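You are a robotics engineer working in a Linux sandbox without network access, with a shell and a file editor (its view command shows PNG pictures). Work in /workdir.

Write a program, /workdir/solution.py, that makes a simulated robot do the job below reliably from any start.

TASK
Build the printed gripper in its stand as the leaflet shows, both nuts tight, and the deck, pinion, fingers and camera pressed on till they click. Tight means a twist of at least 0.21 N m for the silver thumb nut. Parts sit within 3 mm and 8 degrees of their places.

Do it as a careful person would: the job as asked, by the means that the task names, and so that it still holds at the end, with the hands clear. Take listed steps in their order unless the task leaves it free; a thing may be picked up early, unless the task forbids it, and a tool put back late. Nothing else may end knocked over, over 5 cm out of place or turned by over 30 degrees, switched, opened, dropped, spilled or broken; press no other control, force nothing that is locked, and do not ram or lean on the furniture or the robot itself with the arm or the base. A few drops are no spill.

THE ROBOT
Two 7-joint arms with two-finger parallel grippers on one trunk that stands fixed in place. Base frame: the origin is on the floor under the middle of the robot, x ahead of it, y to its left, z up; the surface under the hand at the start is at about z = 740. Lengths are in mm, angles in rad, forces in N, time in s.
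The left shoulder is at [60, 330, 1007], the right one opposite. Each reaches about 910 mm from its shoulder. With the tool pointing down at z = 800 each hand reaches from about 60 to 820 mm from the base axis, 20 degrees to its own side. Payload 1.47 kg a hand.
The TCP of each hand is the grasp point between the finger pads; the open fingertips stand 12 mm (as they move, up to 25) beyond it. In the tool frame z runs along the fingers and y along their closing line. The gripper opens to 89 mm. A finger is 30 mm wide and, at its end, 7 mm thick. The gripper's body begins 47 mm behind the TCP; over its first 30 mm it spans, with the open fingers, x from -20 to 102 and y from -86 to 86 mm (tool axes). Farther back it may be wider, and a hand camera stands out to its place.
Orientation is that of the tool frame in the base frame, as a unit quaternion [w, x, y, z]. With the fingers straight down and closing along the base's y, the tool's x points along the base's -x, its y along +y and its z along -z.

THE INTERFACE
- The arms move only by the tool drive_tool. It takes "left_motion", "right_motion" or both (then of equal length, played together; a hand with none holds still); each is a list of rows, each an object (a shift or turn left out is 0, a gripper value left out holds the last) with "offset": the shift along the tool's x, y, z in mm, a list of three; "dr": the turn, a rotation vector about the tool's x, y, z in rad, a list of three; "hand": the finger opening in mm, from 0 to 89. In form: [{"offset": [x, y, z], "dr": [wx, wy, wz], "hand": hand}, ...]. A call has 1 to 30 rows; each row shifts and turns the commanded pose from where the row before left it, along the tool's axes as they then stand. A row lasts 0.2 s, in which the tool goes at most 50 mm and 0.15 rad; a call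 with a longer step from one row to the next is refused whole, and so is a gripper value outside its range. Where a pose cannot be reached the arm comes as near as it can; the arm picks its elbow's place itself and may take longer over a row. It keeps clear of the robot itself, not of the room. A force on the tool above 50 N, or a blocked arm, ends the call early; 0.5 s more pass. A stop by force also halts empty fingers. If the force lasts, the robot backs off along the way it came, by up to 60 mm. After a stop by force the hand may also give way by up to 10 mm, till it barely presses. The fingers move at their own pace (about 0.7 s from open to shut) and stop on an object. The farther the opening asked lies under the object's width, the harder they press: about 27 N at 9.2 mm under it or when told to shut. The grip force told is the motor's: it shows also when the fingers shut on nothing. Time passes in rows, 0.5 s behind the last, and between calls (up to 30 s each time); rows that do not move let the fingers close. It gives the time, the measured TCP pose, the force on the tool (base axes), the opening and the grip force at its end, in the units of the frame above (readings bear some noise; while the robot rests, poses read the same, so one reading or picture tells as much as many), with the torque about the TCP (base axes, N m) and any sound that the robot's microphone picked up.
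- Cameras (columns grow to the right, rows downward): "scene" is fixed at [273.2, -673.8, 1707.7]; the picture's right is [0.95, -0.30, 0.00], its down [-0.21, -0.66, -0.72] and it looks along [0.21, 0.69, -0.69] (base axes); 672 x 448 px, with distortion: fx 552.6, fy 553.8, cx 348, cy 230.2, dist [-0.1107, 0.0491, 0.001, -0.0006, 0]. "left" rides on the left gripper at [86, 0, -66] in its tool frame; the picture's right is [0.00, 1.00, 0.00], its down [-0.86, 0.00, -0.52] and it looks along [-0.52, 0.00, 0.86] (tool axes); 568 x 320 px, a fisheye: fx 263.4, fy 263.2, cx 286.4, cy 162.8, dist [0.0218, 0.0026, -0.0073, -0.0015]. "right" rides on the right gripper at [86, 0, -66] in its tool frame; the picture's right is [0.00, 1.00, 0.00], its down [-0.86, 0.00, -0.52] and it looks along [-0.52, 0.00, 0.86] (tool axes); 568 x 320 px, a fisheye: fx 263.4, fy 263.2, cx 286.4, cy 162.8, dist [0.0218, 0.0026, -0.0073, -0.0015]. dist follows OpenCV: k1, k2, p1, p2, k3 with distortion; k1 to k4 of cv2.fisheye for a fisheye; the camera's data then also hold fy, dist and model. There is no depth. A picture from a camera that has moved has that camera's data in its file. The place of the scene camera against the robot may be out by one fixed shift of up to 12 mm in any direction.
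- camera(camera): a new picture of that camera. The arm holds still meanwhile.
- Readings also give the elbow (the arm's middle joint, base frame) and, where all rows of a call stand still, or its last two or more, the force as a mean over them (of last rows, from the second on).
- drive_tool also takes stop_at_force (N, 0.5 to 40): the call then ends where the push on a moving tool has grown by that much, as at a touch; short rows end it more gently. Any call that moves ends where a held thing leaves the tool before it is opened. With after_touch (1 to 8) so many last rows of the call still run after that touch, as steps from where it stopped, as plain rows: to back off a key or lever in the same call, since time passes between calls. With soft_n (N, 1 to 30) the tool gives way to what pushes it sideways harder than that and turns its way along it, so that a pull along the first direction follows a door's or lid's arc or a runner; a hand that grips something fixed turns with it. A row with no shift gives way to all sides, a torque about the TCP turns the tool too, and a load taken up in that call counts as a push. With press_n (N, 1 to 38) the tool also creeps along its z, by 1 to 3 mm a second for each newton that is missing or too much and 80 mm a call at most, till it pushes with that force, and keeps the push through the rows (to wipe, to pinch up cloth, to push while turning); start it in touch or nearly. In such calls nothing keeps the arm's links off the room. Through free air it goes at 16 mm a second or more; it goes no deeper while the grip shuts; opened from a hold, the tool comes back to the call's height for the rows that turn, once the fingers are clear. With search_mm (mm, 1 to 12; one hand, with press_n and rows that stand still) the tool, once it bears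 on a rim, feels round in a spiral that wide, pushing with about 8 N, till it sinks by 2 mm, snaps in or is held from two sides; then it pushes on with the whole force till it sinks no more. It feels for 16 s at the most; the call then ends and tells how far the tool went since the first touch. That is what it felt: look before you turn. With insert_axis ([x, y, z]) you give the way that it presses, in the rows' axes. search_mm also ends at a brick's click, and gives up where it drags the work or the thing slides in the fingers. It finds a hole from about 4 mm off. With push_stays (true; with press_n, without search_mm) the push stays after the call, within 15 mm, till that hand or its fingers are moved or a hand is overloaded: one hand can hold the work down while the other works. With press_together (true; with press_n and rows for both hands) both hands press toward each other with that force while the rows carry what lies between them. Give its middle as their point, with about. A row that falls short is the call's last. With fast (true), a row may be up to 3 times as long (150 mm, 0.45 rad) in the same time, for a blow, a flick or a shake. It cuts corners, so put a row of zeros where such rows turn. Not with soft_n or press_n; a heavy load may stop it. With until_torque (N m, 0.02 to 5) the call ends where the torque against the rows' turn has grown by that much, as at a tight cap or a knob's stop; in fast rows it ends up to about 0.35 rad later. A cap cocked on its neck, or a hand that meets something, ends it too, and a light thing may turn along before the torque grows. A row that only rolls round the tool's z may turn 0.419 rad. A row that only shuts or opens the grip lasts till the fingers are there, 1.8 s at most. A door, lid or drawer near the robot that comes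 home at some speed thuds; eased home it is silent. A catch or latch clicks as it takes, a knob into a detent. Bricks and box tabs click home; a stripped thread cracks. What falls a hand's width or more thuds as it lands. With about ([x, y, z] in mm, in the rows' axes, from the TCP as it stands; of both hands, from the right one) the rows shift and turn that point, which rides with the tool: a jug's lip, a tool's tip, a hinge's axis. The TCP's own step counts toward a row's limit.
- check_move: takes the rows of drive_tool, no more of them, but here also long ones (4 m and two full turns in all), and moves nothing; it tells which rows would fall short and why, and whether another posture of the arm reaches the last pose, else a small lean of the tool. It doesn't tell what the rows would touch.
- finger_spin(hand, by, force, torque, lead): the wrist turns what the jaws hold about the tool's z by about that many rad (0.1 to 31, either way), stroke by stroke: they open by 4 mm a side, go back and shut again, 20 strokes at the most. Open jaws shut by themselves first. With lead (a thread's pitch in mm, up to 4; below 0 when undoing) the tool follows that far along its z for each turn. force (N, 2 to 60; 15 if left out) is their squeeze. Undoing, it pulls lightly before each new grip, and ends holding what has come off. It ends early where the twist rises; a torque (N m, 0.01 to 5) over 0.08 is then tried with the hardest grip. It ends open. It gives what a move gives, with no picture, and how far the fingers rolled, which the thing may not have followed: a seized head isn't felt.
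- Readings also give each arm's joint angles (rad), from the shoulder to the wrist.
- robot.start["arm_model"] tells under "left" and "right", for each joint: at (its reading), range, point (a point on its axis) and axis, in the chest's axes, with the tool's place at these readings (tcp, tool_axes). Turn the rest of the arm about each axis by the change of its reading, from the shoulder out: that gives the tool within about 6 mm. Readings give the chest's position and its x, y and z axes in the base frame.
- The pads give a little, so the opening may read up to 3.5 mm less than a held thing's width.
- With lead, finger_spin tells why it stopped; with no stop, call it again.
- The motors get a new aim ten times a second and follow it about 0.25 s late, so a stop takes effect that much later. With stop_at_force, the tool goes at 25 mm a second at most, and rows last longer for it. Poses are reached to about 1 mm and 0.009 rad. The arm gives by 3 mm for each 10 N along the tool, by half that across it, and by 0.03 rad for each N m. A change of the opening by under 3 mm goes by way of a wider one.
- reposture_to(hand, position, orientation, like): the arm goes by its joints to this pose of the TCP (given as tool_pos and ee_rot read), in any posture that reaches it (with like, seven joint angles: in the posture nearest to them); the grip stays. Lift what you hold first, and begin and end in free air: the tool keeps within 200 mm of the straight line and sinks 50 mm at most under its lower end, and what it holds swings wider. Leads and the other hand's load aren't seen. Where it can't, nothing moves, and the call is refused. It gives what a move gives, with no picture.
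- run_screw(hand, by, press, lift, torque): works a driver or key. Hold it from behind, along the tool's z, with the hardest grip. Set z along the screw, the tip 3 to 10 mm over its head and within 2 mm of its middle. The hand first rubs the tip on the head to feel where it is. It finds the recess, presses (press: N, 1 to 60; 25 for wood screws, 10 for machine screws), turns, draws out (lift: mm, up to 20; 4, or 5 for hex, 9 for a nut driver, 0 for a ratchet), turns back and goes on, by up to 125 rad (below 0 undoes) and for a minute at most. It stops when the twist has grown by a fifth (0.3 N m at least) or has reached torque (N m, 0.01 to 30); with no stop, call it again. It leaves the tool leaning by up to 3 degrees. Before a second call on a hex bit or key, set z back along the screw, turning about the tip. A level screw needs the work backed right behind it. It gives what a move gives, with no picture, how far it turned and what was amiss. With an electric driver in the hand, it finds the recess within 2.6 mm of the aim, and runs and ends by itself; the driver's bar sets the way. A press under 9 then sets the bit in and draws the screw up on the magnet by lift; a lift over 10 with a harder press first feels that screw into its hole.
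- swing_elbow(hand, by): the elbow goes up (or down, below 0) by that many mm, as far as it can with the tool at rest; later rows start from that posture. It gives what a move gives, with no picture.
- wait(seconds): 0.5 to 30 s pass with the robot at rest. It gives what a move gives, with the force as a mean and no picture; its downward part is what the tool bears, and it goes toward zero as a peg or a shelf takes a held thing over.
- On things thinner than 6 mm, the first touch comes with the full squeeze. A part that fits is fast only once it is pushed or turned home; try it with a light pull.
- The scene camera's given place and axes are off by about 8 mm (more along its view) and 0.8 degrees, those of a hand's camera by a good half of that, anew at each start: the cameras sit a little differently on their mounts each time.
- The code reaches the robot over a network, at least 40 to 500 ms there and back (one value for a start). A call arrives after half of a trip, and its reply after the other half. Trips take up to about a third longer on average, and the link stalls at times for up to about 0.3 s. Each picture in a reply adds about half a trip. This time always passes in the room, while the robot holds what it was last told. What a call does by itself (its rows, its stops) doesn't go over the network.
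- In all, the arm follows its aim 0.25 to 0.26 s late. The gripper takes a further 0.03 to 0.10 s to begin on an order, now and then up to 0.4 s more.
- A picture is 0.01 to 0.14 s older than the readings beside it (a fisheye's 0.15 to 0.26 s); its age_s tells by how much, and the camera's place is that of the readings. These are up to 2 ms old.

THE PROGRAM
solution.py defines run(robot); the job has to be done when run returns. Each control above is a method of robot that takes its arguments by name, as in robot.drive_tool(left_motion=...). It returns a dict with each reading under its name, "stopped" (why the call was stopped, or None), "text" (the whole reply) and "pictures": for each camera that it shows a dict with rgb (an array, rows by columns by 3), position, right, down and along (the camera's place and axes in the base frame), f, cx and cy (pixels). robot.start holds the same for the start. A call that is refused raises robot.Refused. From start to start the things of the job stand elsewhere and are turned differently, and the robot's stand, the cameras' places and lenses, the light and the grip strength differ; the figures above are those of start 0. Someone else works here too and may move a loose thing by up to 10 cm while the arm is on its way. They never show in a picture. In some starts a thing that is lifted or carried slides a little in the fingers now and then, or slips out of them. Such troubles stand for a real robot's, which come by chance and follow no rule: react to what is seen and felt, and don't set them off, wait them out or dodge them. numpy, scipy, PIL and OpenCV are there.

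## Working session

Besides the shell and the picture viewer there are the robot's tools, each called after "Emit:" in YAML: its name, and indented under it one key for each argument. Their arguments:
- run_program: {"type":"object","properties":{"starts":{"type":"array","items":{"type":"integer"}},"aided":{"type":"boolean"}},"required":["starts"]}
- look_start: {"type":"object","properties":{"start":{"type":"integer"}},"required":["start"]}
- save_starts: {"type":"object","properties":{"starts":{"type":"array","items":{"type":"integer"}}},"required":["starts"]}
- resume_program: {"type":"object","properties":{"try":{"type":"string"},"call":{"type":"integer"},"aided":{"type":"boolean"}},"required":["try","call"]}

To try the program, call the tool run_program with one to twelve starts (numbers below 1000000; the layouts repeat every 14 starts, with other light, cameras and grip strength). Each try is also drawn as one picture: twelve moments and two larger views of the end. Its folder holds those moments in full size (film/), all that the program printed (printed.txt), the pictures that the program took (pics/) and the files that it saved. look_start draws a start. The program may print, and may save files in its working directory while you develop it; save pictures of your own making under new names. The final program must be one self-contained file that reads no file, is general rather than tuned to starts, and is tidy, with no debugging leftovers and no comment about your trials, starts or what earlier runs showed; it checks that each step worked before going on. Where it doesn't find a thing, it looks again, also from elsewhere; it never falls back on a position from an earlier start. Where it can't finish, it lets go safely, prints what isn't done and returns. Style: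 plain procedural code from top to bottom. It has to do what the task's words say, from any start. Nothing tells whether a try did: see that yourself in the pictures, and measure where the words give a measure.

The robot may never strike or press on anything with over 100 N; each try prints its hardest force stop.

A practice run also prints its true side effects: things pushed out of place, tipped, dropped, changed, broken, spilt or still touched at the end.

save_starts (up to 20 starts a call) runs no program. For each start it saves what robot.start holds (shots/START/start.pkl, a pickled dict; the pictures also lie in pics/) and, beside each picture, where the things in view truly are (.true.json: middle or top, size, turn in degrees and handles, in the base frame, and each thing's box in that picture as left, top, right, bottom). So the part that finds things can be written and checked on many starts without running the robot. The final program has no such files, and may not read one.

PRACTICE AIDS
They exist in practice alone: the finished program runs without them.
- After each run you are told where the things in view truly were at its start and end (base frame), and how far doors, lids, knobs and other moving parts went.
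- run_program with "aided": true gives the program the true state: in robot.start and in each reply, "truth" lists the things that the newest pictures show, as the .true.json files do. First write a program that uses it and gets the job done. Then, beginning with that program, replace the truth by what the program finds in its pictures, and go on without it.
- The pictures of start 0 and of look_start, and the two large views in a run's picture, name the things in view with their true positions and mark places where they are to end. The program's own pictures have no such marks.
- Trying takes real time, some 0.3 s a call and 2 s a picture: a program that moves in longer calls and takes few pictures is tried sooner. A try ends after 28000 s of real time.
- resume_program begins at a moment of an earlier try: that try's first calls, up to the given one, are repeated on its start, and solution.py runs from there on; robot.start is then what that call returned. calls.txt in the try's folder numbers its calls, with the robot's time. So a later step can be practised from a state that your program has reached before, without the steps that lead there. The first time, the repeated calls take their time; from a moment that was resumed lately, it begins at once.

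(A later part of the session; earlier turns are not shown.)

```bash
cd /workdir; cat src/50_handling.py
```

```text
# ---------------------------------------------------------------- taking and setting down

ACROSS_Y, ACROSS_X, ALL_ROUND = (0, 180), (90, 270), tuple(range(0, 360, 30))
# Where the fingers take a part as it rests on the table: a point in it, its width there, the turns of the hand, and
# the fingertips' height for putting it in (None for a grip that only serves to fetch it).
GRIPS = dict(case=[((0, 0, 30), 56, ACROSS_X, 22), ((-23, 0, 32), 44, ACROSS_Y, None)],
             motor=[((0, 0, 22), 35, ACROSS_Y + ACROSS_X, 15)],
             deck=[((x, 0, 11), 54, ACROSS_Y, 4) for x in (41, -41)] + [((x, 0, 11), 54, ACROSS_Y, None) for x in (66, -66)]
             + [((0, -46, 10), 22, ACROSS_X, None), ((0, 45, 10), 46, ACROSS_X, None)],
             pinion=[((0, 0, 17), 16.2, ALL_ROUND, 13.8)],
             rack=[((21.15, 2.4, 26), 8.2, ACROSS_Y, 16), ((21.15, 2.4, 26), 11.7, ACROSS_X, 16),
                   ((-8, 0, 7), 12.8, ACROSS_Y, None)],
             cover=[((0, 0, 3), 54, ACROSS_Y, 0.8)] + [((x, 0, 3), 54, ACROSS_Y, None) for x in (22, -22)],
             nut=[((0, 0, 17), 28, ALL_ROUND, 10)],
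             finger=[((0, 0, 11), 35, ACROSS_Y, 4), ((0, 0, 11), 26, ACROSS_X, None),
                     ((-8.1, -9.6, 46), 15.8, ACROSS_Y, None), ((-8.1, -9.6, 46), 9.8, ACROSS_X, None)],
             tip=[((0, 0, 15), 22.7, ACROSS_Y, 8), ((0, 0, 15), 16.8, ACROSS_X, 8)],
             board=[((0, -22, 0), 36, ACROSS_X, None), ((0, -20, 0), 40, ACROSS_Y, None)],
             mast=[((0, 0, 40), 12, ACROSS_X + ACROSS_Y, 36)],
             camera=[((0, 0, 12), 26, ALL_ROUND, 5)])
ASIDE = dict(mast=(7, -7))  # held near the pads' edge, to keep the hand off the gripper's fingers
# How far the fingers open beyond a part on each side, and how far they keep from other things: best first.
ROOM = ((6, 6), (5, 3), (3.5, 1))
MOST_TILT = 63  # of the tool, off upright
BETWEEN_PADS = (3, 0.5, 3, 0.5, 5, 0.5)  # a held part's freedom along and about the tool's axes


def grip_at(point, beyond, width, angle, pitch=0, roll=0):
    """The tool's pose in a part's frame, with the fingertips that far beyond the point."""
    return shift(*point) @ turn(z=angle) @ DOWN @ turn(y=pitch) @ turn(x=roll) @ shift(z=beyond - fingertip(width))


def upright_grips(kind):
    return [(grip_at(point, point[2] - height, width, angle) @ shift(x=aside), width)
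            for point, width, angles, height in GRIPS[kind] if height is not None
            for angle, aside in itertools.product(angles, ASIDE.get(kind, [0]))]


def slant_of(T):
    """How far the fingers' closing line is off level."""
    return abs(np.degrees(np.arcsin(T[2, 1])))


def tilted_grips(kind, T):
    """Grips on an upright part at T, the steepest and deepest first: (grip, width, roll)."""
    frame = turn(x=-90 * (kind == "board"))
    depths = (12, 9, 6, 3) + (2, 0, -3) * (kind in ("board", "cover"))  # a plate can be held by the pads' corners
    grips = []
    for (point, width, angles, _), pitch, roll in itertools.product(GRIPS[kind], range(-165, 181, 15),
                                                                    (0, 5, -5, 10, -10, 14, -14)):
        lever = np.linalg.norm((apply(frame, point) - SHAPES[kind]["middle"])[:2])
        for angle in angles:
            G = frame @ grip_at(point, 0, width, angle, pitch, roll)
            tilt, slant = lean(T @ G @ DOWN), slant_of(T @ G)
            for beyond in depths if tilt < 50 and slant < 15 else ():
                bite = beyond + (beyond < 3) * 16 * abs((T @ G)[2, 0]) - width / 2 * np.sin(np.radians(slant))
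                if bite > (3 if kind == "board" else 1):
                    cost = tilt + 3 * slant + 3 * abs(roll) - 2 * beyond + 0.2 * lever
                    grips.append((cost, G @ shift(z=beyond), width, roll))
    return [g[1:] for g in sorted(grips, key=lambda g: g[0])]


def surface(kind):
    """Points all over a part's surface, about 2 mm apart."""
    patches = []
    for low, high in SHAPES[kind]["solids"]:
        for i in range(len(low)):
            bottom = np.linspace(low[i - 1], low[i], 2 + int(np.linalg.norm(low[i] - low[i - 1]) / 2.5))
            top = np.linspace(high[i - 1], high[i], len(bottom))
            for a, b in ((bottom, top), (bottom, low.mean(0)), (top, high.mean(0))):
                patches.append(np.linspace(a, b, 2 + int(np.linalg.norm(a - b, axis=1).max() / 2.5)).reshape(-1, 3))
    points = np.vstack(patches)
    return points[np.unique(np.round(points / 1.5), axis=0, return_index=True)[1]]


@functools.cache
def toppled_grips(kind, up):
    """The same for a toppled part with that direction of it pointing up, found from its shape."""
    points, grips = surface(kind), []
    frames = [turn(z=angle) for angle in sides_of(kind)] + [turn(x=90), turn(x=-90)]
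    for R in (frame @ turn(y=pitch) for frame in frames for pitch in range(0, 360, 15)):
        _, slant, steepness = np.degrees(np.arcsin(np.clip(up @ R[:3, :3], -1, 1)))
        if 90 + steepness > MOST_TILT or abs(slant) > 46:
            continue
        x, y, z = apply(inv(R), points).T
        for across, tip in itertools.product(np.arange(x.min() - 10, x.max() + 10, 3),
                                             np.arange(z.min() + 4, min(z.max() + 4, z.min() + 45), 2)):
            inside = np.minimum(16 - np.abs(x - across), tip - z)  # how far within the pads' outline
            covered = np.flatnonzero(inside > 0)
            if len(covered) < 20:
                continue
            low, high = y[covered].min(), y[covered].max()
            sides = covered[y[covered] < low + 0.3], covered[y[covered] > high - 0.3]
            bite = min(inside[side].max() for side in sides)
            a, b = (np.array([x[side].mean(), z[side].mean()]) for side in sides)
            if bite > 2.5 and np.linalg.norm(a - b) < 5 and 7 < high - low < 70:
                lever = np.linalg.norm(a - [x.mean(), z.mean()])
                grips.append((0.1 * steepness + abs(slant) - 3 * min(bite, 8) + 0.3 * lever,
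                              R @ shift(across, (low + high) / 2, tip - fingertip(high - low)), high - low, 0))
    return [g[1:] for g in sorted(grips, key=lambda g: g[0])]


def sides_of(kind):
    return ALL_ROUND if PERIODS.get(kind) in (0, 30) else ACROSS_X + ACROSS_Y


def is_toppled(kind, T):
    return lean(T) > 5 if kind != "board" else abs(T[2, 1]) < 0.99


def surroundings(thing, pose, margin):
    """The terrain with the part at that pose: grown by the margin, and grown more for hovering."""
    return terrain(margin, thing, [(thing["kind"], pose, 1)]), skyline(thing, [(thing["kind"], pose, 10)])


def hovering(T, points, ground, least=25):
    """T raised till these points, given in its frame, are well above the ground."""
    return raised(T, max(least, 18 - headroom(apply(T, points), ground)))


def workable(hand, T, width, gap, grounds, points=None):
    """The pose to hover at, if the hand can come down to T and shut or open there; else None."""
    ground, wide = grounds
    opened = hand_skin(round(width + 2 * gap))
    if (headroom(apply(T, opened), ground) < 0.5
            or apply(T, hand_skin(round(width)))[:, 2].min() < W["table"] + 0.7):
        return None
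    above = hovering(T, opened if points is None else np.vstack([opened, points]), wide)
    if above[2, 3] < T[2, 3] + 150 and reachable(hand, T, ground) and reachable(hand, above, ground):
        return above
    return None


def plan_direct(thing, pose, goals):
    """How the left hand takes the part at that pose from above, to put it in at one of the goals; or None."""
    if is_toppled(thing["kind"], pose):
        return None
    skin, at_goal, allowed = SHAPES[thing["kind"]]["skin"], (terrain(1, thing), skyline(thing)), {}
    for gap, margin in ROOM:
        grounds, plans = surroundings(thing, pose, margin), []
        for index, (G, width) in enumerate(upright_grips(thing["kind"])):
            above = workable("left", pose @ G, width, gap, grounds)
            for goal in goals if above is not None else ():
                key = np.round(goal @ G, 1).tobytes()
                if key not in allowed:
                    allowed[key] = workable("left", goal @ G, width, 3.5, at_goal, apply(inv(G), skin)) is not None
                if allowed[key]:
                    turns = abs(wrap(heading(above) - heading(tool_pose("left")))) + abs(heading(goal @ G))
                    plans.append((turns + 1000 * (width != GRIPS[thing["kind"]][0][1]),
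                                  dict(hand="left", grip=G, width=width, gap=gap, above=above, goal=goal)))
        if plans:
            return min(plans, key=lambda p: p[0])[1]
    return None


def plan_turn(thing, pose):
    """How the right hand takes the lying board by its contact end, to hold it up for the left; or None."""
    if is_toppled("board", pose):
        return None
    up = np.sign(pose[2, 1])
    G = grip_at((0, 0, 2), 5.2, 36, 90, 90 * up)
    twists = sorted((0, 180), key=lambda twist: (G @ turn(z=twist))[2, 0])  # best with the camera under the board
    for (gap, margin), twist in itertools.product(ROOM, twists):
        above = workable("right", pose @ G @ turn(z=twist), 36, gap, surroundings(thing, pose, margin))
        if above is not None:
            return dict(hand="right", grip=G @ turn(z=twist), width=36, gap=gap, above=above)
    return None


def free_spots(thing):
    """Places on the table in front of the robot, those with most room first."""
    ground = terrain(1, thing, [("deck", W["stand"], 30)])
    free = ndimage.distance_transform_edt(ground[::5, ::5] < W["table"] + 1) * 5
    x, y = np.mgrid[370:620:20, -220:360:20].reshape(2, -1)
    room = free[((x - FLOOR_CORNER[0]) // 5).astype(int), ((y - FLOOR_CORNER[1]) // 5).astype(int)]
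    radius = np.linalg.norm(SHAPES[thing["kind"]]["size"][:2]) / 2
    merit = np.minimum(room, radius + 50) - 0.1 * np.hypot(x - 480, y - 20)
    spots = []
    for i in np.argsort(-merit):
        if all(np.hypot(x[i] - a, y[i] - b) > 50 for a, b in spots):
            spots.append((x[i], y[i]))
    return spots[:8]


def drop_at(T, width):
    """How far over the table a part has to be let go, for the fingertips at T (with the table at 0) to stay off it."""
    return max(0.0, 1 - apply(T, hand_skin(round(width)))[:, 2].min())


def plan_landing(hand, thing, G, width, rest, useful):
    """A useful pose on the table for the part, and the tool's pose for leaving it there; or None."""
    G = inv(rest) @ raised(rest @ G, drop_at(rest @ G, width))
    skin, grounds, tries = SHAPES[thing["kind"]]["skin"], (terrain(8, thing), skyline(thing)), 0
    for x, y in free_spots(thing):
        poses = [shift(x, y, W["table"]) @ turn(z=angle) @ rest for angle in range(0, 360, 30)]
        for P in sorted(poses, key=lambda P: abs(wrap(heading(P @ G) - heading(thing["pose"] @ G)))):
            if (tries < 12 and headroom(apply(P, skin), grounds[0]) > -1
                    and workable(hand, P @ G, width, 4, grounds, apply(inv(G), skin)) is not None):
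                if useful(P):
                    return P, P @ G
                tries += 1
    return None


def upright_rests(kind):
    return [laid(kind, turn(x=angle)) for angle in ((90, -90) if kind == "board" else (0,))]


def side_rests(kind):
    return [laid(kind, turn(y=90) @ turn(z=angle)) for angle in sides_of(kind)]


def ways_to_fetch(thing, pose, rests):
    """The ways a hand can take the part at that pose and then hold it in one of the resting poses."""
    kind, options, tried = thing["kind"], [], set()
    toppled = is_toppled(kind, pose)
    for G, width, roll in toppled_grips(kind, tuple(pose[2, :3].round(2))) if toppled else tilted_grips(kind, pose):
        release, most = G @ turn(x=-roll), np.inf if roll else 3 if toppled else 0.3
        if drop_at(raised(pose @ G, -W["table"]), width) < 0.3:
            options += [(G, width, release, rest) for rest in rests
                        if lean(rest @ G @ DOWN) < MOST_TILT and slant_of(rest @ release) < (46 if toppled else 5)
                        and drop_at(rest @ release, width) < most]
    for gap, margin in ROOM[1:]:
        grounds = surroundings(thing, pose, margin)
        for (G, width, release, rest), hand in itertools.product(options, nearer_hands(pose[:3, 3])):
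            way = hand, *G[:3, :3].round(1).ravel()
            above = None if way in tried else workable(hand, pose @ G, width, gap, grounds)
            if above is not None:
                tried.add(way)
                yield dict(hand=hand, grip=G, width=width, gap=gap, above=above, release=release, rest=rest)


def plan_fetch(thing, useful):
    """How either hand takes the part as it lies and sets it down where it is of use; or None.

    A toppled part that can't be set upright at once is first laid on its side, or just taken into the open.
    """
    kind, pose = thing["kind"], thing["pose"]
    stages = [(upright_rests(kind), useful)]
    if is_toppled(kind, pose):
        stages += [(side_rests(kind), lambda P: any(ways_to_fetch(thing, P, upright_rests(kind)))),
                   ([laid(kind, shift(*-pose[:3, 3]) @ pose)], lambda P: apart(P, pose) > 40)]
    for rests, test in stages:
        for plan in itertools.islice(ways_to_fetch(thing, pose, rests), 8):
            landing = plan_landing(plan["hand"], thing, plan["release"], plan["width"], plan["rest"], test)
            if landing is not None:
                return dict(plan, landing=landing)
    return None


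def inspect(thing, view):
    """Finds a loose part anew in a close picture."""
    kind, T, others = thing["kind"], thing["pose"], known(thing)
    middle = apply(T, SHAPES[kind]["middle"])
    if thing["perched"]:
        score, T = judge(kind, T, [view], others, (2, 2, 0.5, 2, 2, 3))
    elif is_toppled(kind, T):
        score, T = search(kind, middle, 10, [view], [(shift(*-middle[:2], -W["table"]) @ T, 360)], others,
                          turns=np.arange(-30, 31, 7.5))
    else:
        score, T = search(kind, middle, 10, [view], rests_at(kind, middle), others)
        if score < 0.55 and toppled_poses(kind):
            lying, _ = search(kind, middle, 10, [view], toppled_poses(kind), others)
            score *= lying < score + 0.1
    thing["score"] = score
    if score < (0.2 if kind == "nut" and is_toppled(kind, T) else 0.33):  # its flanks mirror the table
        W["fallen"].add(kind)
        raise Trouble(f"the {kind} is not as it was")
    if kind == "board":  # its green block is on its back and its grey heat sink on its front
        face = apply(inv(camera_pose(view)) @ T, np.mgrid[-8:9:2, 6:7, 25:36:2].reshape(3, -1).T)
        T = T if sample(likeness(view, kind), pixels(view, face)).mean() > 0.4 else T @ HALF_TURN
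    return T


def nearest_twin(kind, T, like):
    """Of the poses in which the part looks the same as at T, the one nearest to the other pose."""
    period = PERIODS.get(kind, 360) or 1
    return max((T @ turn(z=a) for a in range(0, 360, period)), key=lambda U: np.trace(U[:3, :3].T @ like[:3, :3]))


def load_on(hand):
    """The downward force on the tool at rest."""
    reply = command("wait", seconds=0.5)
    return -reply.get(hand + "_mean force", reply[hand + "_force"])[2]


def is_caught(hand, load):
    """Lifts the held part a little. If the gripper comes along with it, sets it back and says so."""
    T = aim_of(hand)
    move(hand, raised(T, 6), step=3)
    caught = load_on(hand) > load + 3
    if caught:
        move(hand, T, step=1)
    return caught


def take(thing, plan):
    """Takes a part as planned. Returns False, with nothing taken, if it doesn't lie as the plan expects."""
    hand, kind, width = plan["hand"], thing["kind"], plan["width"]
    set_grip(hand, width + 2 * plan["gap"])
    travel(hand, plan["above"])
    expected = thing["pose"]
    thing["pose"] = nearest_twin(kind, inspect(thing, look(hand)), expected)
    T = thing["pose"] @ plan["grip"]
    above = workable(hand, T, width, plan["gap"], surroundings(thing, thing["pose"], 1))
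    if above is None or apart(expected, thing["pose"]) > 8 or np.linalg.norm(rotvec(inv(expected) @ thing["pose"])) > 20:
        return False
    if move(hand, above) or move(hand, T, step=4, stop_at_force=8) and tool_pose(hand)[2, 3] > T[2, 3] + 3:
        move(hand, above)
        W["fallen"].add(kind)
        raise Trouble(f"the fingers met something on their way down to the {kind}")
    set_grip(hand, width - 10)
    if not width - 6 < opening_of(hand) < width + 4:
        set_grip(hand, width + 2 * plan["gap"])
        move(hand, above)
        W["fallen"].add(kind)
        raise Trouble(f"the fingers did not shut on the {kind}")
    view = look(hand)
    freedom = (2, 2, 0, 0, 0, 4 * (PERIODS.get(kind) != 0))
    hold(thing, refine(kind, thing["pose"], [view], freedom, known(thing))[0], width, view)
    if thing["perched"] and kind != "motor" and is_caught(hand, 0):
        let_go(hand, plan["gap"])
        thing.update(fixed=True, perched=False)
        raise Trouble(f"the {kind} is stuck on the gripper")
    rise(hand)
    return True


def hold(thing, pose, width, view):
    """Notes that the hand which took this picture holds the part at that pose."""
    in_hand = inv(view["tool"]) @ pose
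    seen = inv(view["tool"]) @ refine(thing["kind"], pose, [view], BETWEEN_PADS, axes=view["tool"])[0]
    thing.update(pose=pose, hand=view["hand"], width=width, in_hand=in_hand, as_seen=inv(in_hand) @ seen)


def check_hold(thing, view):
    """Corrects a part's pose in the hand if the picture shows that it has slid or turned between the pads."""
    kind, tool = thing["kind"], view["tool"]
    T, pads = tool @ thing["in_hand"] @ thing["as_seen"], tool @ shift(z=15)
    fits = [(0.003 * abs(z), *refine(kind, tool @ shift(z=z) @ inv(tool) @ T, [view], (0, 0.5, 2, 0.5, 0, 0.5), axes=tool))
            for z in range(-6, 17, 2)]
    fits += [(0.15 + 0.003 * (abs(x) + abs(angle)),
              *refine(kind, pads @ shift(x, 0, z) @ turn(y=angle) @ inv(pads) @ T, [view], BETWEEN_PADS, axes=tool))
             for x, z, angle in itertools.product((-4, 0, 4), (0, 3, 6, 9), (-16, -8, 0, 8, 16))]
    _, U, support = max(fits, key=lambda f: f[2] - f[0])
    if support > 0.35 and np.abs(apply(U, SHAPES[kind]["corners"]) - apply(T, SHAPES[kind]["corners"])).max() > 0.8:
        thing["in_hand"] = inv(tool) @ U @ inv(thing["as_seen"])


def carry(hand, T, **options):
    stopped = move(hand, T, **options)
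    if stopped:
        raise Trouble(f"the {hand} hand was stopped: {stopped}")


def let_go(hand, gap):
    thing = held_by(hand)
    thing.update(pose=tool_pose(hand) @ thing["in_hand"], hand=None)
    set_grip(hand, thing["width"] + 2 * gap)


def rise(hand):
    carry(hand, hovering(tool_pose(hand), loaded_skin(hand), skyline()), step=10)


def set_down(thing, landing, T):
    """Sets the held part down at the landing, where the tool would be at T if the part had not slid."""
    hand, planned = thing["hand"], thing["in_hand"]
    travel(hand, hovering(T, loaded_skin(hand), skyline()))
    check_hold(thing, look(hand))
    T = T @ planned @ inv(thing["in_hand"])
    low = raised(T, W["table"] - apply(T, loaded_skin(hand))[:, 2].min())
    if not move(hand, raised(low, 5), step=4, stop_at_force=5):
        move(hand, raised(low, -4), step=0.8, stop_at_force=3)
    early = tool_pose(hand)[2, 3] - low[2, 3]
    if early > 15:
        add_thing("block", shift(*landing[:2, 3], W["table"] + early))
        raise Trouble(f"something lies where the {thing['kind']} was to be set down")
    let_go(hand, 4)
    thing.update(pose=landing, perched=False)
    rise(hand)


def fetch(thing, plan):
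    """Takes a part and sets it down as planned."""
    doubtful = thing["perched"] or is_toppled(thing["kind"], thing["pose"])
    if take(thing, plan):
        set_down(thing, *plan["landing"])
        if doubtful:
            study(thing)


def hand_over(thing):
    """Turns the board upright in the right hand and takes it from above with the left."""
    board = shift(450, 0, W["table"] + 190)
    board = board if (board @ inv(thing["in_hand"]))[1, 2] > 0 else board @ HALF_TURN
    G = max((grip_at((0, 10, 28), 4, 36, angle) for angle in ACROSS_X), key=lambda G: (board @ G)[1, 0])
    set_grip("left", 50)
    travel("right", board @ inv(thing["in_hand"]))
    check_hold(thing, look("right"))
    W["at_work"] = None
    try:
        travel("left", raised(board @ G, 90))
        carry("left", raised(board @ G, 35))
        view, board = look("left"), tool_pose("right") @ thing["in_hand"]
        board, support = max((refine("board", shift(0, y, z) @ board, [view], (3, 2, 2, 3, 1, 1), spreads=(4, 3, 2, 1.5, 1, 1))
                              for y, z in itertools.product((-2, 0, 2), repeat=2)), key=lambda f: f[1])
        if support < 0.35:
            raise Trouble("the board was not seen in the right hand")
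        carry("left", raised(board @ G, 30))
        carry("left", board @ G, step=3, stop_at_force=5)
        set_grip("left", 26)
        if opening_of("left") < 30:
            raise Trouble("the left hand did not get hold of the board")
        let_go("right", 8)
        carry("right", aim_of("right") @ shift(z=-70))
    finally:
        W["at_work"] = "right"
    view = look("left")
    hold(thing, refine("board", view["tool"] @ inv(G), [view], (2, 1, 0, 0.5, 0, 0.5), axes=view["tool"])[0], 36, view)
```

```bash
cd /workdir; cat src/60_build.py
```

```text
# ---------------------------------------------------------------- building

# The leaflet's steps: the part, what it sits on and where, and the height over its seat at which it can first touch.
STEPS = (("case", "stand", shift(z=8), 8),
         ("motor", "case", shift(z=5), 43),
         ("deck", "case", shift(z=42), 23),
         ("pinion", "deck", shift(z=6.2), 17),
         ("back rack", "deck", shift(9, 16.5, 6.2), 13),
         ("front rack", "deck", HALF_TURN @ shift(9, 16.5, 6.2), 13),
         ("cover", "deck", shift(z=18.8), 26),
         ("right nut", "deck", shift(74, 0, 23.8), 7),
         ("left nut", "deck", shift(-74, 0, 23.8), 7),
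         ("right finger", "back rack", shift(18.3, -7, 22), 16),
         ("left finger", "front rack", shift(18.3, -7, 22), 16),
         ("right tip", "right finger", shift(-8.1, -9.6, 35.7), 23),
         ("left tip", "left finger", shift(-8.1, -9.6, 35.7), 23),
         ("board", "deck", shift(0, 36.5, 3.3), 13),
         ("mast", "deck", shift(0, -38.1, 3.3), 13),
         ("camera", "mast", shift(z=49.5), 10))
LAST_STEP = {step[0].split()[-1]: index for index, step in enumerate(STEPS)}
CLICKING = ("deck", "pinion", "finger", "camera")
WOBBLY = ("rack", "finger", "mast")
NUT_TORQUE, NUT_PITCH = 0.3, 1.0


def kind_of(name):
    return name.split()[-1]


def loose_parts(kind):
    return [t for t in W["things"] if t["kind"] == kind and not t["fixed"] and not t["hand"]]


def find_stand(views):
    """Finds the stand, and from close pictures of it the cameras' true places. Tells whether all that fits."""
    x, y = table_grid()[..., 0], table_grid()[..., 1]
    fits = candidates("stand", views, (x > 400) & (x < 800) & (y > -100) & (y < 400), 4)
    if not fits:
        return False
    stand = nearest_twin("stand", max(fits, key=lambda f: f[0])[1], turn(z=-90))
    aim = stand[:3, 3] + [0, 0, 10]
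    close = [look_at("left", aim, 185, [(yaw, pitch), (yaw, 25)])
             for yaw, pitch in ((225, -15), (270, 0), (315, 20), (180, 5), (135, -15), (90, 0), (45, 20))]
    close += [look_at("right", aim, 240, [(yaw, 15), (yaw, 30), (yaw, 45)]) for yaw in (270, 225, 180)]
    close += [view for view in views if view["hand"] == "right" and shown("stand", stand, view) > 0.8]
    W["stand"], support = calibrate(stand, list(filter(None, close)))
    return support > 0.35


def get_ready():
    """Finds the stand, the cameras' true places, the room and all parts."""
    for offset in (0, 30, -30):
        W["camera_error"] = {hand: np.eye(4) for hand in HANDS}
        views = survey_views(offset)
        if find_stand(views):
            break
    else:
        raise Trouble("the stand was not found")
    W["table"] = W["stand"][2, 3]
    W["built"]["stand"] = add_thing("stand", W["stand"], fixed=True)
    find_bounds(views)
    find_things(views)
    if any(map(missing, COUNTS)):
        views += survey_views(offset + 40)
        find_things(views)
    for kind, T in known():
        if kind == "cover" and T[2, 3] > W["table"] + 5:
            add_thing("rest", raised(T, -REST_HEIGHT), fixed=True)
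    map_room(views)


def plan_use(goal, thing, pose):
    """How a part that lies at that pose is taken for its goal; or None."""
    if thing["kind"] == "board":
        return plan_turn(thing, pose)
    return plan_direct(thing, pose, [goal @ turn(z=a) for a in range(0, 360, PERIODS.get(thing["kind"], 360) or 30)])


def plan_ahead(thing, pose):
    """The same for the last step that takes such a part, with the gripper built up to there."""
    things, goals, index = W["things"], dict(stand=W["stand"]), LAST_STEP[thing["kind"]]
    for name, on, offset, _ in STEPS:
        goals[name] = goals[on] @ offset
    used_up = {kind_of(s[0]) for s in STEPS[:index]} - {thing["kind"]}
    W["things"] = [t for t in things if t["kind"] not in used_up]
    for name, *_ in STEPS[:index]:
        add_thing(kind_of(name), goals[name], fixed=True)
    plan = plan_use(goals[STEPS[index][0]], thing, pose)
    W["things"] = things
    return plan


def make_room():
    """Moves aside the parts near the stand that would be out of the hands' reach once the deck is on."""
    for thing in [t for kind, index in LAST_STEP.items() if index > LAST_STEP["deck"] for t in loose_parts(kind)]:
        useful = functools.partial(plan_ahead, thing)
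        for _ in range(3):
            in_the_way = apart(thing["pose"], W["stand"]) < 220 and not useful(thing["pose"])
            plan = plan_fetch(thing, useful) if in_the_way else None
            if plan is None:
                break
            fetch(thing, plan)


def plans_for(kind, goal):
    """Ways toward having a part of that kind in the hand: take one, fetch one, or move a neighbour out of the way."""
    loose = sorted(loose_parts(kind), key=lambda t: apart(t["pose"], goal))
    if not loose:
        raise Trouble(f"no {kind} was seen")
    for thing in [t for t in W["things"] if t["perched"]]:
        yield thing, plan_fetch(thing, lambda P: True)
    for thing in loose:
        yield thing, plan_use(goal, thing, thing["pose"])
    for thing in loose:
        yield thing, plan_fetch(thing, functools.partial(plan_use, goal, thing))
    place = loose[0]["pose"]
    for other in sorted((t for k in LAST_STEP for t in loose_parts(k)), key=lambda t: apart(t["pose"], place))[1:]:
        if apart(other["pose"], place) < 150:
            yield other, plan_fetch(other, lambda P: apart(P, place) > 150 and plan_ahead(other, P))


def pick_up(kind, goal):
    """Gets a part of that kind into the left hand, upright. Returns it and its goal."""
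    for _ in range(8):
        thing, plan = next((p for p in plans_for(kind, goal) if p[1]), (None, None))
        if plan is None:
            raise Trouble(f"no hand can take the {kind} as it lies")
        if "landing" in plan:
            fetch(thing, plan)
        elif take(thing, plan):
            if kind == "board":
                hand_over(thing)
            return thing, plan.get("goal", goal)
    raise Trouble(f"the {kind} could not be taken")


def line_up(thing, support, offset, depth):
    """Holds the part over its place and looks at both. Returns the part's goal as that picture has it."""
    goal = support["pose"] @ offset
    travel("left", hovering(goal @ inv(thing["in_hand"]), loaded_skin("left"), skyline(), depth + 30))
    view = look("left")
    check_hold(thing, view)
    others = known(support) + [(thing["kind"], view["tool"] @ thing["in_hand"])]
    freedom = (1, 1, 0, 1, 1, 0.5) if support["kind"] in WOBBLY else (0.5, 0.5, 0, 0, 0, 0.3)
    T, fit = refine(support["kind"], support["pose"], [view], freedom, others, (3, 2, 1.5, 1, 1))
    if fit < 0.4:
        return goal
    mouth = apply(T @ offset, [0, 0, depth]) - apply(goal, [0, 0, depth])
    return shift(*mouth[:2]) @ goal @ turn(z=wrap(heading(T) - heading(support["pose"])))


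def off_seat(thing, goal):
    """From its goal to where the held part is."""
    return (tool_pose("left") @ thing["in_hand"] - goal)[:3, 3]


def press(force):
    """Presses straight down with the left hand, giving way to the sides, and takes the load off again."""
    command("drive_tool", left_motion=[dict(offset=[0, 0, 0])] * 7, press_n=force, soft_n=2)
    relax("left")


def push_home(thing, goal, depth):
    """Pushes a part that bears on something while it keeps sinking, and harder only once it is well in."""
    kind = thing["kind"]
    forces = [6, 10] if kind == "deck" else [10, 20, 30] if kind in CLICKING else [10, 20]
    while forces:
        off = off_seat(thing, goal)
        home = "snap" in W["heard"] if kind in CLICKING else off[2] < 1
        if home or np.hypot(*off[:2]) > 3.5 or off[2] < -3 or (forces[0] > 10 and off[2] > min(depth - 3, 6)):
            return
        press(forces[0])
        if off[2] - off_seat(thing, goal)[2] < 2:
            forces.pop(0)


def feel_in(thing, goal, depth):
    """Lowers the held part into its place, aiming anew while it lands on the rim. Tells whether it is in."""
    spots = np.mgrid[-3:3.1:0.25, -3:3.1:0.25].transpose(1, 2, 0)
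    chance, load = np.exp(-0.5 * np.linalg.norm(spots, axis=2) ** 2), load_on("left")
    for attempt in range(4):
        aim = spots[np.unravel_index(ndimage.gaussian_filter(chance, 2).argmax(), chance.shape)]
        T = shift(*aim) @ goal @ inv(thing["in_hand"])
        carry("left", raised(T, depth + 4), step=4, stop_at_force=5)
        W["heard"] = ""
        move("left", raised(T, -5), step=max(1.0, (depth + 9) / 29), stop_at_force=5)
        landed = off_seat(thing, goal)
        if thing["kind"] == "nut":
            if np.hypot(*landed[:2]) < 0.75 + 0.2 * attempt and 3 < landed[2] < 7.5:
                return True
        else:
            push_home(thing, goal, depth)
            off = off_seat(thing, goal)
            if "snap" in W["heard"] or np.hypot(*off[:2]) < 3.5 and -4 < off[2] < (4.5 if thing["kind"] == "deck" else 2.5):
                return True
            chance *= 0.1 + ramp(np.linalg.norm(spots - landed[:2], axis=2), 0.3, 1.5)
        if is_caught("left", load):
            if thing["kind"] != "nut":
                press(30)
            return True
        carry("left", raised(aim_of("left"), max(0, depth + 4 - off_seat(thing, goal)[2])), step=4)
    return False


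def press_deck(deck):
    """Presses the deck down over the case's pegs with the fingertips till it clicks."""
    set_grip("left", 40)
    grips = [deck["pose"] @ grip_at((0, 0, 18.8), 0, 40, angle) for angle in ACROSS_X]
    T = min(grips, key=lambda T: abs(wrap(heading(T) - heading(tool_pose("left")))))
    travel("left", raised(T, 35))
    carry("left", raised(T, 8), step=4, stop_at_force=5)
    move("left", raised(T, -8), step=1, stop_at_force=5)
    for force in (10, 20, 30):
        if "snap" not in W["heard"]:
            press(force)
    rise("left")


def tighten():
    """Spins the nut between the left hand's fingers down its stud. One that doesn't run down and come tight is undone."""
    rolled = 0.0
    for _ in range(5):
        reply = command("finger_spin", hand="left", by=31, force=15, torque=NUT_TORQUE, lead=NUT_PITCH)
        rolled += reply["fingers rolled"]
        if reply["stopped"]:
            break
    relax("left")
    if "rose to the torque" in str(reply["stopped"]) and rolled > 20:
        return True
    command("finger_spin", hand="left", by=-min(rolled + 4, 31), force=40, torque=2 * NUT_TORQUE, lead=-NUT_PITCH)
    relax("left")
    set_grip("left", 36)
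    return False


def seen_at(thing, goal, views):
    """The pose of a built-in part near its goal, and how well it fits the pictures."""
    freedom = (1, 1, 1, 1, 1, 2 * (PERIODS.get(thing["kind"]) != 0))
    T, fit = refine(thing["kind"], goal, views, freedom, known(thing))
    U, _ = refine(thing["kind"], goal, views, (1, 1, 0, 0, 0, freedom[5]), known(thing))
    return U, fit * (np.linalg.norm((T - goal)[:3, 3]) < 3.5)


def put_in(thing, goal, support, depth):
    """Puts the part that the left hand holds in its place, and checks that it sits there."""
    kind, offset = thing["kind"], inv(support["pose"]) @ goal
    for _ in range(3):
        goal = line_up(thing, support, offset, depth)
        if feel_in(thing, goal, depth):
            break
    else:
        W["fallen"].add(kind)
        raise Trouble(f"the {kind} did not go in")
    let_go("left", 3.5)
    thing.update(pose=goal, fixed=True, perched=False)
    tight = kind == "nut" and tighten()
    rise("left")
    if kind == "deck" and "snap" not in W["heard"]:
        press_deck(thing)
    felt = tight or "snap" in W["heard"]
    pose, fit = seen_at(thing, goal, [look("left")])
    if fit < 0.3 and not felt:
        pose, fit = seen_at(thing, goal, views_around(goal[:3, 3] + [0, 0, 15], 190, (270, 180, 90)))
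    if not felt and (fit < 0.3 or kind == "nut"):
        forget(thing)
        W["fallen"].add(kind)
        raise Trouble(f"the {kind} does not sit in its place")
    thing.update(pose=pose if fit >= 0.3 else goal, done=felt or kind not in CLICKING)


def start_up(robot):
    W.update(robot=robot, read=robot.start, arms=robot.start["arm_model"], chest=np.array(robot.start["chest position"]),
             table=740.0, room=np.full(FLOOR_CELLS, 805.0, np.float32), things=[], built={}, fallen=set(), mistaken=[],
             wood={}, aim={}, heard="", at_work=None, bias={hand: np.zeros(3) for hand in HANDS})


def lower_and_leave(thing):
    """Lowers a held part straight down till it rests on something, and leaves it there."""
    hand = thing["hand"]
    height = apply(tool_pose(hand), loaded_skin(hand))[:, 2].min() - W["table"]
    move(hand, raised(aim_of(hand), -height - 4), step=3, stop_at_force=4)
    let_go(hand, 4)
    W["fallen"].add(thing["kind"])
    rise(hand)


def free_hands():
    """Lifts the hands clear, sets down what they hold and opens them."""
    for hand in HANDS:
        relax(hand)
        thing = held_by(hand)
        if thing is None:
            set_grip(hand, opening_of(hand) + 8)
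        if headroom(apply(tool_pose(hand), loaded_skin(hand)), skyline()) < 15:
            rise(hand)
        if thing is not None:
            kind, G = thing["kind"], inv(thing["in_hand"])
            as_held = tool_pose(hand) @ thing["in_hand"]
            rests = upright_rests(kind) + side_rests(kind) + [laid(kind, shift(*-as_held[:3, 3]) @ as_held)]
            landings = (plan_landing(hand, thing, G, thing["width"], rest, lambda P: True)
                        for rest in rests if lean(rest @ G @ DOWN) < MOST_TILT)
            landing = next(filter(None, landings), None)
            if landing is None:
                lower_and_leave(thing)
            else:
                set_down(thing, *landing)


def look_again(offset, kind, goal):
    """Finds the loose parts anew, and has a close look at those that may have fallen."""
    for hand in HANDS:
        set_grip(hand, 89)
    find_things(survey_views(offset))
    for thing in [t for k in LAST_STEP for t in loose_parts(k)]:
        if thing["kind"] in W["fallen"] or is_toppled(thing["kind"], thing["pose"]):
            study(thing)
    if missing(kind) > 0:
        find_fallen(kind, goal)
    W["fallen"] = {k for k in W["fallen"] if missing(k) > 0}


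def build_step(name, on, offset, depth):
    """Does one step of the leaflet. After any trouble it looks at the table anew and starts the step over."""
    kind, support = kind_of(name), W["built"][on]
    for attempt in range(7):
        try:
            if attempt:
                free_hands()
                look_again(30 * (attempt % 2), kind, support["pose"] @ offset)
            if name in ("case", "deck"):
                make_room()
            thing, goal = pick_up(kind, support["pose"] @ offset)
            put_in(thing, goal, support, depth)
            W["built"][name] = thing
            return
        except SETBACKS as trouble:
            print(f"{name}: {trouble}")
    raise Trouble(f"the {name} could not be put in")


def clear_hands():
    """Leaves both hands empty and away from the work."""
    for _ in range(4):
        try:
            free_hands()
            for hand in HANDS:
                travel(hand, PARKED[hand])
            return
        except SETBACKS as trouble:
            print(f"clearing the hands: {trouble}")
    for thing in filter(None, map(held_by, HANDS)):
        with contextlib.suppress(*SETBACKS):
            lower_and_leave(thing)


def run(robot):
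    start_up(robot)
    try:
        get_ready()
        for step in STEPS:
            build_step(*step)
    except SETBACKS as trouble:
        print(f"Stopped: {trouble}.")
    clear_hands()
    undone = [name for name, *_ in STEPS if not W["built"].get(name, {}).get("done")]
    print("Not done: " + ", ".join(undone) + "." if undone else "The gripper is built.")
```

```bash
cd /workdir; ls dev runs; cat dev/go.sh dev/build.sh dev/hooks.py dev/x2.py dev/drops.py dev/rt.py dev/lg.sh dev/vw.py dev/ed.py
```

```text
dev:
arm.py
build.sh
c1.py
c2.py
c3.py
c4.py
c5.py
c6.py
c7.py
c8.py
dims.py
drops.py
drops_021.py
e1.py
e2.py
e3.py
ed.py
f1.py
f2.py
f3.py
f4.py
f5.py
f6.py
fit1.pkl
fit2.pkl
fit3.pkl
fitdev.py
g1.py
g2.py
g3.py
g4.py
g5.py
g6.py
geo.py
go.sh
h1.py
h2.py
hooks.py
k1.py
k2.py
k3.py
k4.py
k5.py
k6.py
k7.py
k8.py
k9.py
lg.sh
models0.py
ortho.py
rt.py
sheet.py
v.py
v2.py
vw.py
x1.py
x2.py
x3.py
xlib.py

runs:
002_start0
003_start2
004_start0
004_start13
004_start2
004_start6
005_start0
005_start1
005_start10
005_start11
005_start2
005_start3
005_start4
005_start5
005_start6
005_start7
005_start8
005_start9
006_start3
006_start6
007_start3
008_start3
009_start3
010_start3
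011_start3
012_start3
013_start3
014_start3
015_start3
016_start3
017_start3
018_start3
019_start3
020_start1
020_start2
020_start4
020_start5
020_start6
021_start0
021_start10
021_start11
021_start12
021_start13
021_start3
021_start7
021_start8
021_start9
022_start14
022_start15
022_start16
022_start17
022_start18
022_start19
022_start20
022_start22
022_start24
#!/bin/bash
# go.sh LAST [run checkpointname]  -> builds the dev program; prints the call to resume at
cd /workdir
R=None
if [ -n "$2" ]; then f=$(ls runs/$2/state_*_$3.pkl.gz | tail -1); R="'/workdir/$f'"; echo "resume $2 call $(basename $f | cut -d_ -f2)"; fi
sed -i "s|^RESUME = .*|RESUME = $R|; s|^LAST = .*|LAST = '$1'|" dev/x2.py
dev/build.sh x2.py
#!/bin/bash
# build.sh            -> final program
# build.sh a.py b.py  -> src + hooks + extra dev files
cd /workdir
if [ $# -eq 0 ]; then cat src/[0-9]*.py > solution.py; else (cat src/[0-9]*.py dev/hooks.py; for f in "$@"; do cat dev/$f; done) > solution.py; fi
python3 -m py_compile solution.py && wc -l solution.py

# ================================================================ dev hooks
import pickle, time, os, resource
np.set_printoptions(precision=2, suppress=True, linewidth=170)
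DEV = dict(views=[], calls=0, log=open('dev.txt', 'w'), tag='')
def say(*a): print(f"[{DEV['calls']}]", *a, file=DEV['log'], flush=True)
def six(T): return np.r_[T[:3, 3], rotvec(T)]
_command, _as_view = command, as_view
def command(name, **a):
    t = time.time()
    try: r = _command(name, **a)
    except Trouble as e:
        DEV['calls'] += 'refused' not in str(e); say('LOST', name, e, W['read'].get('heard'), W['read']['left_tool_pos'], W['read']['right_tool_pos'], W['read']['time_s']); raise
    DEV['calls'] += 1
    h = a.get('hand') or ('right' if 'right_motion' in a else 'left' if 'left_motion' in a else DEV.get('hand', 'left')); DEV['hand'] = h
    if 'truth' in r: DEV['truth'] = r['truth']
    extra = [l for l in r['text'].split('\n') if l and not l.split(':')[0] in r and not l.startswith(('truth', 'chest'))]
    extra += [f'{k}={r[k]}' for k in r if k not in W['robot'].start and not k.startswith(('left joints', 'right joints', 'left_mean', 'right_mean', 'stopped', 'truth', 'pictures', 'text'))]
    if name != 'wait' or extra:
        say(f"  {name[:5]} {h[0]} n={len(a.get(h + '_motion', []))}", {k: v for k, v in a.items() if k not in ('left_motion', 'right_motion', 'position', 'orientation', 'like', 'hand')} or '',
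            r[h + '_tool_pos'], 'F', r[h + '_force'], 'M', r[h + '_moment'], 'w', r[h + '_grip_width'], r[h + '_finger_force'], (r['stopped'] or '').replace('the force on the tool changed by as much as was asked', 'TOUCH').split('; the commanded')[0].replace('stopped in ', '').replace(' (left hand)', ''), ' | '.join(extra)[:300])
    return r
def as_view(hand, picture):
    v = _as_view(hand, picture); v['tag'] = f"{len(DEV['views'])}:{DEV['tag']}"
    DEV['views'].append(0)
    with open('views.pkl', 'ab') as f: pickle.dump({k: v[k] for k in v if k != 'tone'} | dict(things=[dict(t) for t in W.get('things', [])], truth=DEV.get('truth')), f)
    return v
_look = look
_start_up = start_up
def start_up(robot):
    class R:
        def __getattr__(self, n): return getattr(robot, n)
        def camera(self, **a):
            r = robot.camera(**a)
            if 'truth' in r: DEV['truth'] = r['truth']
            return r
    _start_up(R())
def look(hand):
    v = _look(hand); DEV['calls'] += 1; say('  picture', v['tag']); return v
def state(): return {k: v for k, v in W.items() if k not in ('robot', 'read', 'room')} | dict(room=np.round(W['room']).astype(np.int16))
def checkpoint(name):
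    import gzip
    pickle.dump(state(), gzip.open(f"state_{DEV['calls']}_{name}.pkl.gz", 'wb')); say('CHECKPOINT', name, f'cpu {time.process_time():.0f}s', resource.getrusage(0).ru_maxrss // 1024, 'MB', time.strftime('%T'))
def dump(): pickle.dump(dict(views=None, W=state()), open('log.pkl', 'wb'))
def resume(robot, path):
    import gzip
    start_up(robot); W.update(pickle.load(gzip.open(path, 'rb')), read=robot.start); W['room'] = W['room'].astype(np.float32); [t.setdefault('perched', False) for t in W['things']]
    DEV['calls'] = int(path.split('state_')[1].split('_')[0])
def told(kind):
    S = inv(W['stand'])
    for t in DEV.get('truth', []):
        if t['name'].split()[-1] == kind: say('   truth', kind, apply(S, t['centre']).round(1), 'yaw', wrap(t['yaw'] - heading(W['stand'])).round(), 'tilt', t['tilt'], t['foot_top_z'])
def true_of(kind): return [(t['centre'], t['tilt']) for t in DEV.get('truth') or [] if t['name'].split()[-1] == kind]
def wrapped(name):
    f = globals()[name]
    def g(*a, **k):
        t = time.process_time(); before = a[0].get('in_hand') if a and isinstance(a[0], dict) else None
        r = f(*a, **k); t = time.process_time() - t
        if name == 'plan_fetch': say(name, a[0]['kind'], f'{t:.0f}s', r and (r['hand'], 'tilt', round(lean(a[0]['pose'] @ r['grip'] @ DOWN)), 'w', r['width'], 'to', r['landing'][0][:2, 3].round(), 'lean', round(lean(r['landing'][0]))))
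        elif name == 'inspect': say('inspect', a[0]['kind'], round(a[0]['score'], 2), r[:2, 3].round(), 'lean', round(lean(r)), 'moved', round(apart(r, a[0]['pose']), 1))
        elif name == 'check_hold' and before is not a[0]['in_hand']: say('SLID', a[0]['kind'], six(shift(z=-15) @ a[0]['in_hand'] @ inv(before) @ shift(z=15)).round(1))
        elif name == 'line_up': say('line_up', six(inv(a[1]['pose'] @ a[2]) @ r)[[0, 1, 5]].round(1))
        elif name == 'seen_at': say('seen_at', six(inv(a[1]) @ r[0])[[0, 1, 5]].round(1), round(r[1], 2))
        elif name == 'off_seat' and DEV.get('off') != DEV['calls']: DEV['off'] = DEV['calls']; say('off', r.round(1))
        elif name == 'find_things': say('found', f'{t:.0f}s', [(x['kind'], x['pose'][:2, 3].round().tolist(), round(lean(x['pose'])), round(float(x['score']), 2)) for x in W['things'] if not x['fixed'] and not x['hand']], 'missing', [k for k in COUNTS if missing(k)])
        elif name == 'study': say('study', a[0]['kind'], f'{t:.0f}s', round(a[0]['score'], 2), apply(a[0]['pose'], SHAPES[a[0]['kind']]['middle']).round(), 'lean', round(lean(a[0]['pose'])), 'TRUE', true_of(a[0]['kind']))
        elif name == 'find_fallen': say('find_fallen', f'{t:.0f}s', [(round(x['score'], 2), apply(x['pose'], SHAPES[x['kind']]['middle']).round(), 'lean', round(lean(x['pose']))) for x in W['things'] if x['perched']], 'TRUE', true_of(a[0]))
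        elif name == 'tighten': say('tighten', r)
        elif name == 'is_caught': say('is_caught', r, round(a[1], 1), [(k, W['read'][k]) for k in W['read'] if k.startswith('left') and 'force' in k])
        elif name == 'find_stand': say('find_stand', r, [six(W['camera_error'][h]).round(1) for h in HANDS])
        return r
    globals()[name] = g
for _n in ('plan_fetch', 'inspect', 'check_hold', 'line_up', 'seen_at', 'off_seat', 'find_things', 'tighten', 'study', 'find_fallen', 'is_caught', 'find_stand'): wrapped(_n)

_print = print
def print(*a, **k):
    _print(*a, **k)
    if 'file' not in k:
        say('PRINT', *a); say('  TRUTH', [(t['name'].split()[-1], t['centre'], t['tilt']) for t in DEV.get('truth', []) if t['name'].split()[-1] == DEV['tag'].split()[-1]]); DEV['troubles'] = DEV.get('troubles', 0) + 1
        if DEV['troubles'] > DEV.get('max', 99): DEV['max'] = 99; raise RuntimeError('enough')
RESUME = None
MAX = 14
LAST = 'camera'
DROPS = {}
try: exec(open('/workdir/dev/drops.py').read())
except OSError: pass
START = int(os.getcwd().split('start')[-1]) if 'start' in os.getcwd() else -1
MINE = dict(DROPS.get(START, {})); RNG = np.random.default_rng(START + 7)
def drop(thing):
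    say('DROP', thing['kind']); W['robot'].drive_tool(left_motion=[dict(hand=min(89, thing['width'] + 25))]); DEV['calls'] += 1
    forget(thing); W['fallen'].add(thing['kind']); W['aim'].clear(); command('wait', seconds=1); raise Trouble('dropped on purpose')
_line_up = line_up
def line_up(thing, support, offset, depth):
    how = MINE.pop(DEV['tag'], None)
    if how == 'b':
        x, y = free_spots(thing)[0]; T = shift(x, y, W['table'] + 125) @ turn(z=RNG.uniform(120, 240)) @ turn(y=RNG.uniform(35, 60)) @ turn(x=RNG.uniform(-15, 15)) @ DOWN
        travel('left', T); drop(thing)
    goal = _line_up(thing, support, offset, depth)
    if how == 'a':
        move('left', shift(*RNG.uniform(-6, 6, 2)) @ aim_of('left')); drop(thing)
    return goal
def run(robot):
    import traceback
    DEV['max'] = MAX
    try:
        if RESUME: resume(robot, RESUME)
        else:
            start_up(robot); DEV['tag'] = 'ready'; get_ready(); dump(); checkpoint('ready')
        for step in STEPS:
            if step[0] in W['built'] or step[1] not in W['built']: continue
            DEV['tag'] = step[0]; say('=====', step[0])
            try: build_step(*step)
            except Trouble as e:
                print('FAILED', e); dump()
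                if step[0] in ('motor', 'pinion', 'cover'): break
                free_hands(); continue
            told(step[0].split()[-1]); dump(); checkpoint(step[0].replace(' ', ''))
            if step[0] == LAST: break
        clear_hands()
        DEV['max'] = 99; print('undone', [name for name, *_ in STEPS if not W["built"].get(name, {}).get("done")])
    except Exception:
        DEV['max'] = 99; say(traceback.format_exc()); print(traceback.format_exc()[-200:])
    dump()
DROPS = {}
"""dev: load the run-time code with stubs, and logged pictures as views"""
import glob,pickle,json,os
os.environ['OMP_NUM_THREADS']='1'
for _f in sorted(glob.glob('/workdir/src/[0-9]*.py')): exec(compile(open(_f).read(),_f,'exec'))
from sheet import sheet
np.set_printoptions(precision=2,suppress=True,linewidth=170)
def reset(): W.clear(); W.update(bias={h:np.zeros(3) for h in HANDS},aim={},camera_error={h:np.eye(4) for h in HANDS},table=740.,wood={})
def setread(h,p,R,w):
    q=Rotation.from_matrix(R).as_quat(); W.setdefault('read',{}).update({h+'_tool_pos':p,h+'_ee_rot':[q[3],*q[:3]],h+'_grip_width':w})
if 'tool_pose' not in globals():
    def tool_pose(h):
        q=W['read'][h+'_ee_rot']; T=shift(*W['read'][h+'_tool_pos']); T[:3,:3]=Rotation.from_quat([*q[1:],q[0]]).as_matrix(); return T
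    def opening_of(h): return W['read'][h+'_grip_width']
def logview(d):
    h=d['hand']; setread(h,*d['poses'][h],d['w'][h]); v=as_view(h,d); v['tag']=d['tag']; return v
def startviews(s):
    st=pickle.load(open(f'/workdir/shots/{s}/start.pkl','rb')); W['read']=st
    return [dict(as_view(h,st['pictures'][h]),tag='start_'+h) for h in HANDS]
def loadlog(run): return [logview(d) for d in pickle.load(open(f'/workdir/runs/{run}/log.pkl','rb')) if d['hand']!='scene']
def truepose(t):
    k=t['name'].split()[-1]; s=SHAPES[k]; R=turn(z=t['yaw'])@(turn(x=90) if t['tilt']==90 else np.eye(4))
    T=shift(*t['centre'])@R@shift(*-s['middle']); 
    if k not in('cover','mast'): T[2,3]+=740-apply(T,s['corners'])[:,2].min()
    return k,T
def truths(s):
    T={}
    for c in ['left','right','scene']:
        for t in json.load(open(f'/workdir/shots/{s%14}/pics/000_{c}.true.json'))['things']: T[(t['name'],tuple(t['centre']))]=t
    return [truepose(t) for t in T.values()]
def draw(view,things,out=None,gamma=.7,others=(),pad=16):
    o=view['rgb'][:,:,::-1]; U=[pixels(view,apply(inv(camera_pose(view))@T,visible_edges(k,T,view,others)[0])) for k,T in things]
    A=np.vstack(U) if U else np.zeros((0,2))
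    if out and len(A): c=(A.min(0)+A.max(0))/2;k=out/(np.ptp(A,axis=0).max()+pad);size=(out,out)
    else: c=np.array([284,160]);k=1.5;size=(852,480)
    M=np.array([[-k,0,size[0]/2+k*c[0]],[0,-k,size[1]/2+k*c[1]]])
    o=(255*(np.clip(cv2.warpAffine(o,M,size,flags=cv2.INTER_CUBIC),0,255)/255)**gamma).astype(np.uint8)
    for u in A@M[:,:2].T+M[:,2]: cv2.circle(o,tuple(np.round(u*8).astype(int)),6,(0,255,0),-1,cv2.LINE_AA,3)
    cv2.putText(o,view.get('tag',''),(3,14),0,0.45,(0,255,255),1); return o
def loadrun(run):
    d=pickle.load(open(f'/workdir/runs/{run}/log.pkl','rb')); reset(); W.update(d['W']); W['room']=W['room'].astype(np.float32); W.setdefault('fallen',set()); W.setdefault('mistaken',[]); [t.setdefault('perched',False) for t in W['things']]
    if d['views'] is None:
        d['views']=[]
        with open(f'/workdir/runs/{run}/views.pkl','rb') as f:
            while f.peek(1): d['views'].append(pickle.load(f))
    for v in d['views']: v['tone']=np.sqrt(v['rgb'].astype(np.float32)*255)
    return d['views']
def six(T): return np.r_[T[:3,3],rotvec(T)]
def loadcal(s):
    A=loadrun(f'005_start{s}'); S,W['camera_error']=pickle.load(open(f'/workdir/tmp/cal{s}.pkl','rb')); W['table']=S[2,3]; W['wood']={}; W['stand']=S
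    for v in A:
        for k in [k for k in v if k in('grid','tints') or isinstance(k,tuple)]: del v[k]
    return [v for v in A if 'survey' in v['tag']],A
#!/bin/bash
# lg.sh run [from-step]: condensed log
sed -n "/===== $2/,\$p" /workdir/runs/$1/dev.txt | grep -v "  picture" | awk '!/^\[[0-9]+\]   (repos|drive|wait)/ || /heard|press_n|row [0-9]|stopped/' | sed -E "s/'stop_at_force'/sf/; s/ +/ /g; s/-0\. /0 /g; s/0\. /0 /g" | cut -c1-${3:-210}
"""vw.py run size idx[:kinds] ... : overlay of the things known after each view"""
from rt import *
import sys
V=loadrun(sys.argv[1]); size=int(sys.argv[2]); ims=[]
for a in sys.argv[3:]:
    i,*k=a.split(':'); i=int(i)%len(V); v=V[i]; th=V[i+1]['things'] if i+1<len(V) else W['things']
    if k and k[0].startswith('-'): th=v['things']; k=[k[0][1:]]
    P=[(t['kind'],v['tool']@t['in_hand'] if t['hand']==v['hand'] and v['things'][n].get('hand') else t['pose']) for n,t in enumerate(th) if k and t['kind'] in k[0].split(',')]
    P=[p for p in P if np.linalg.norm(p[1][:3,3]-v['tool'][:3,3])<170]
    ims.append(draw(v,P,size if P else None,others=[]))
sheet(ims,min(len(ims),max(1,1400//ims[0].shape[1])),'/workdir/tmp/o.png')
def sub(f,a,b,n=1):
    f='/workdir/src/'+f; s=open(f).read(); assert s.count(a)>=1,(f,a); assert n==0 or s.count(a)==n,(f,a,s.count(a)); open(f,'w').write(s.replace(a,b))
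def fn(f,name,new):
    """replace a top-level function (up to the next top-level statement)"""
    import re
    f='/workdir/src/'+f; s=open(f).read(); a=s.index('\ndef '+name+'(')+1; m=re.compile(r'\n\n\n(?=\S)|\n*\Z').search(s,a)
    open(f,'w').write(s[:a]+new.strip('\n')+(s[m.start():] if s[m.start():].strip() else '\n'))
```

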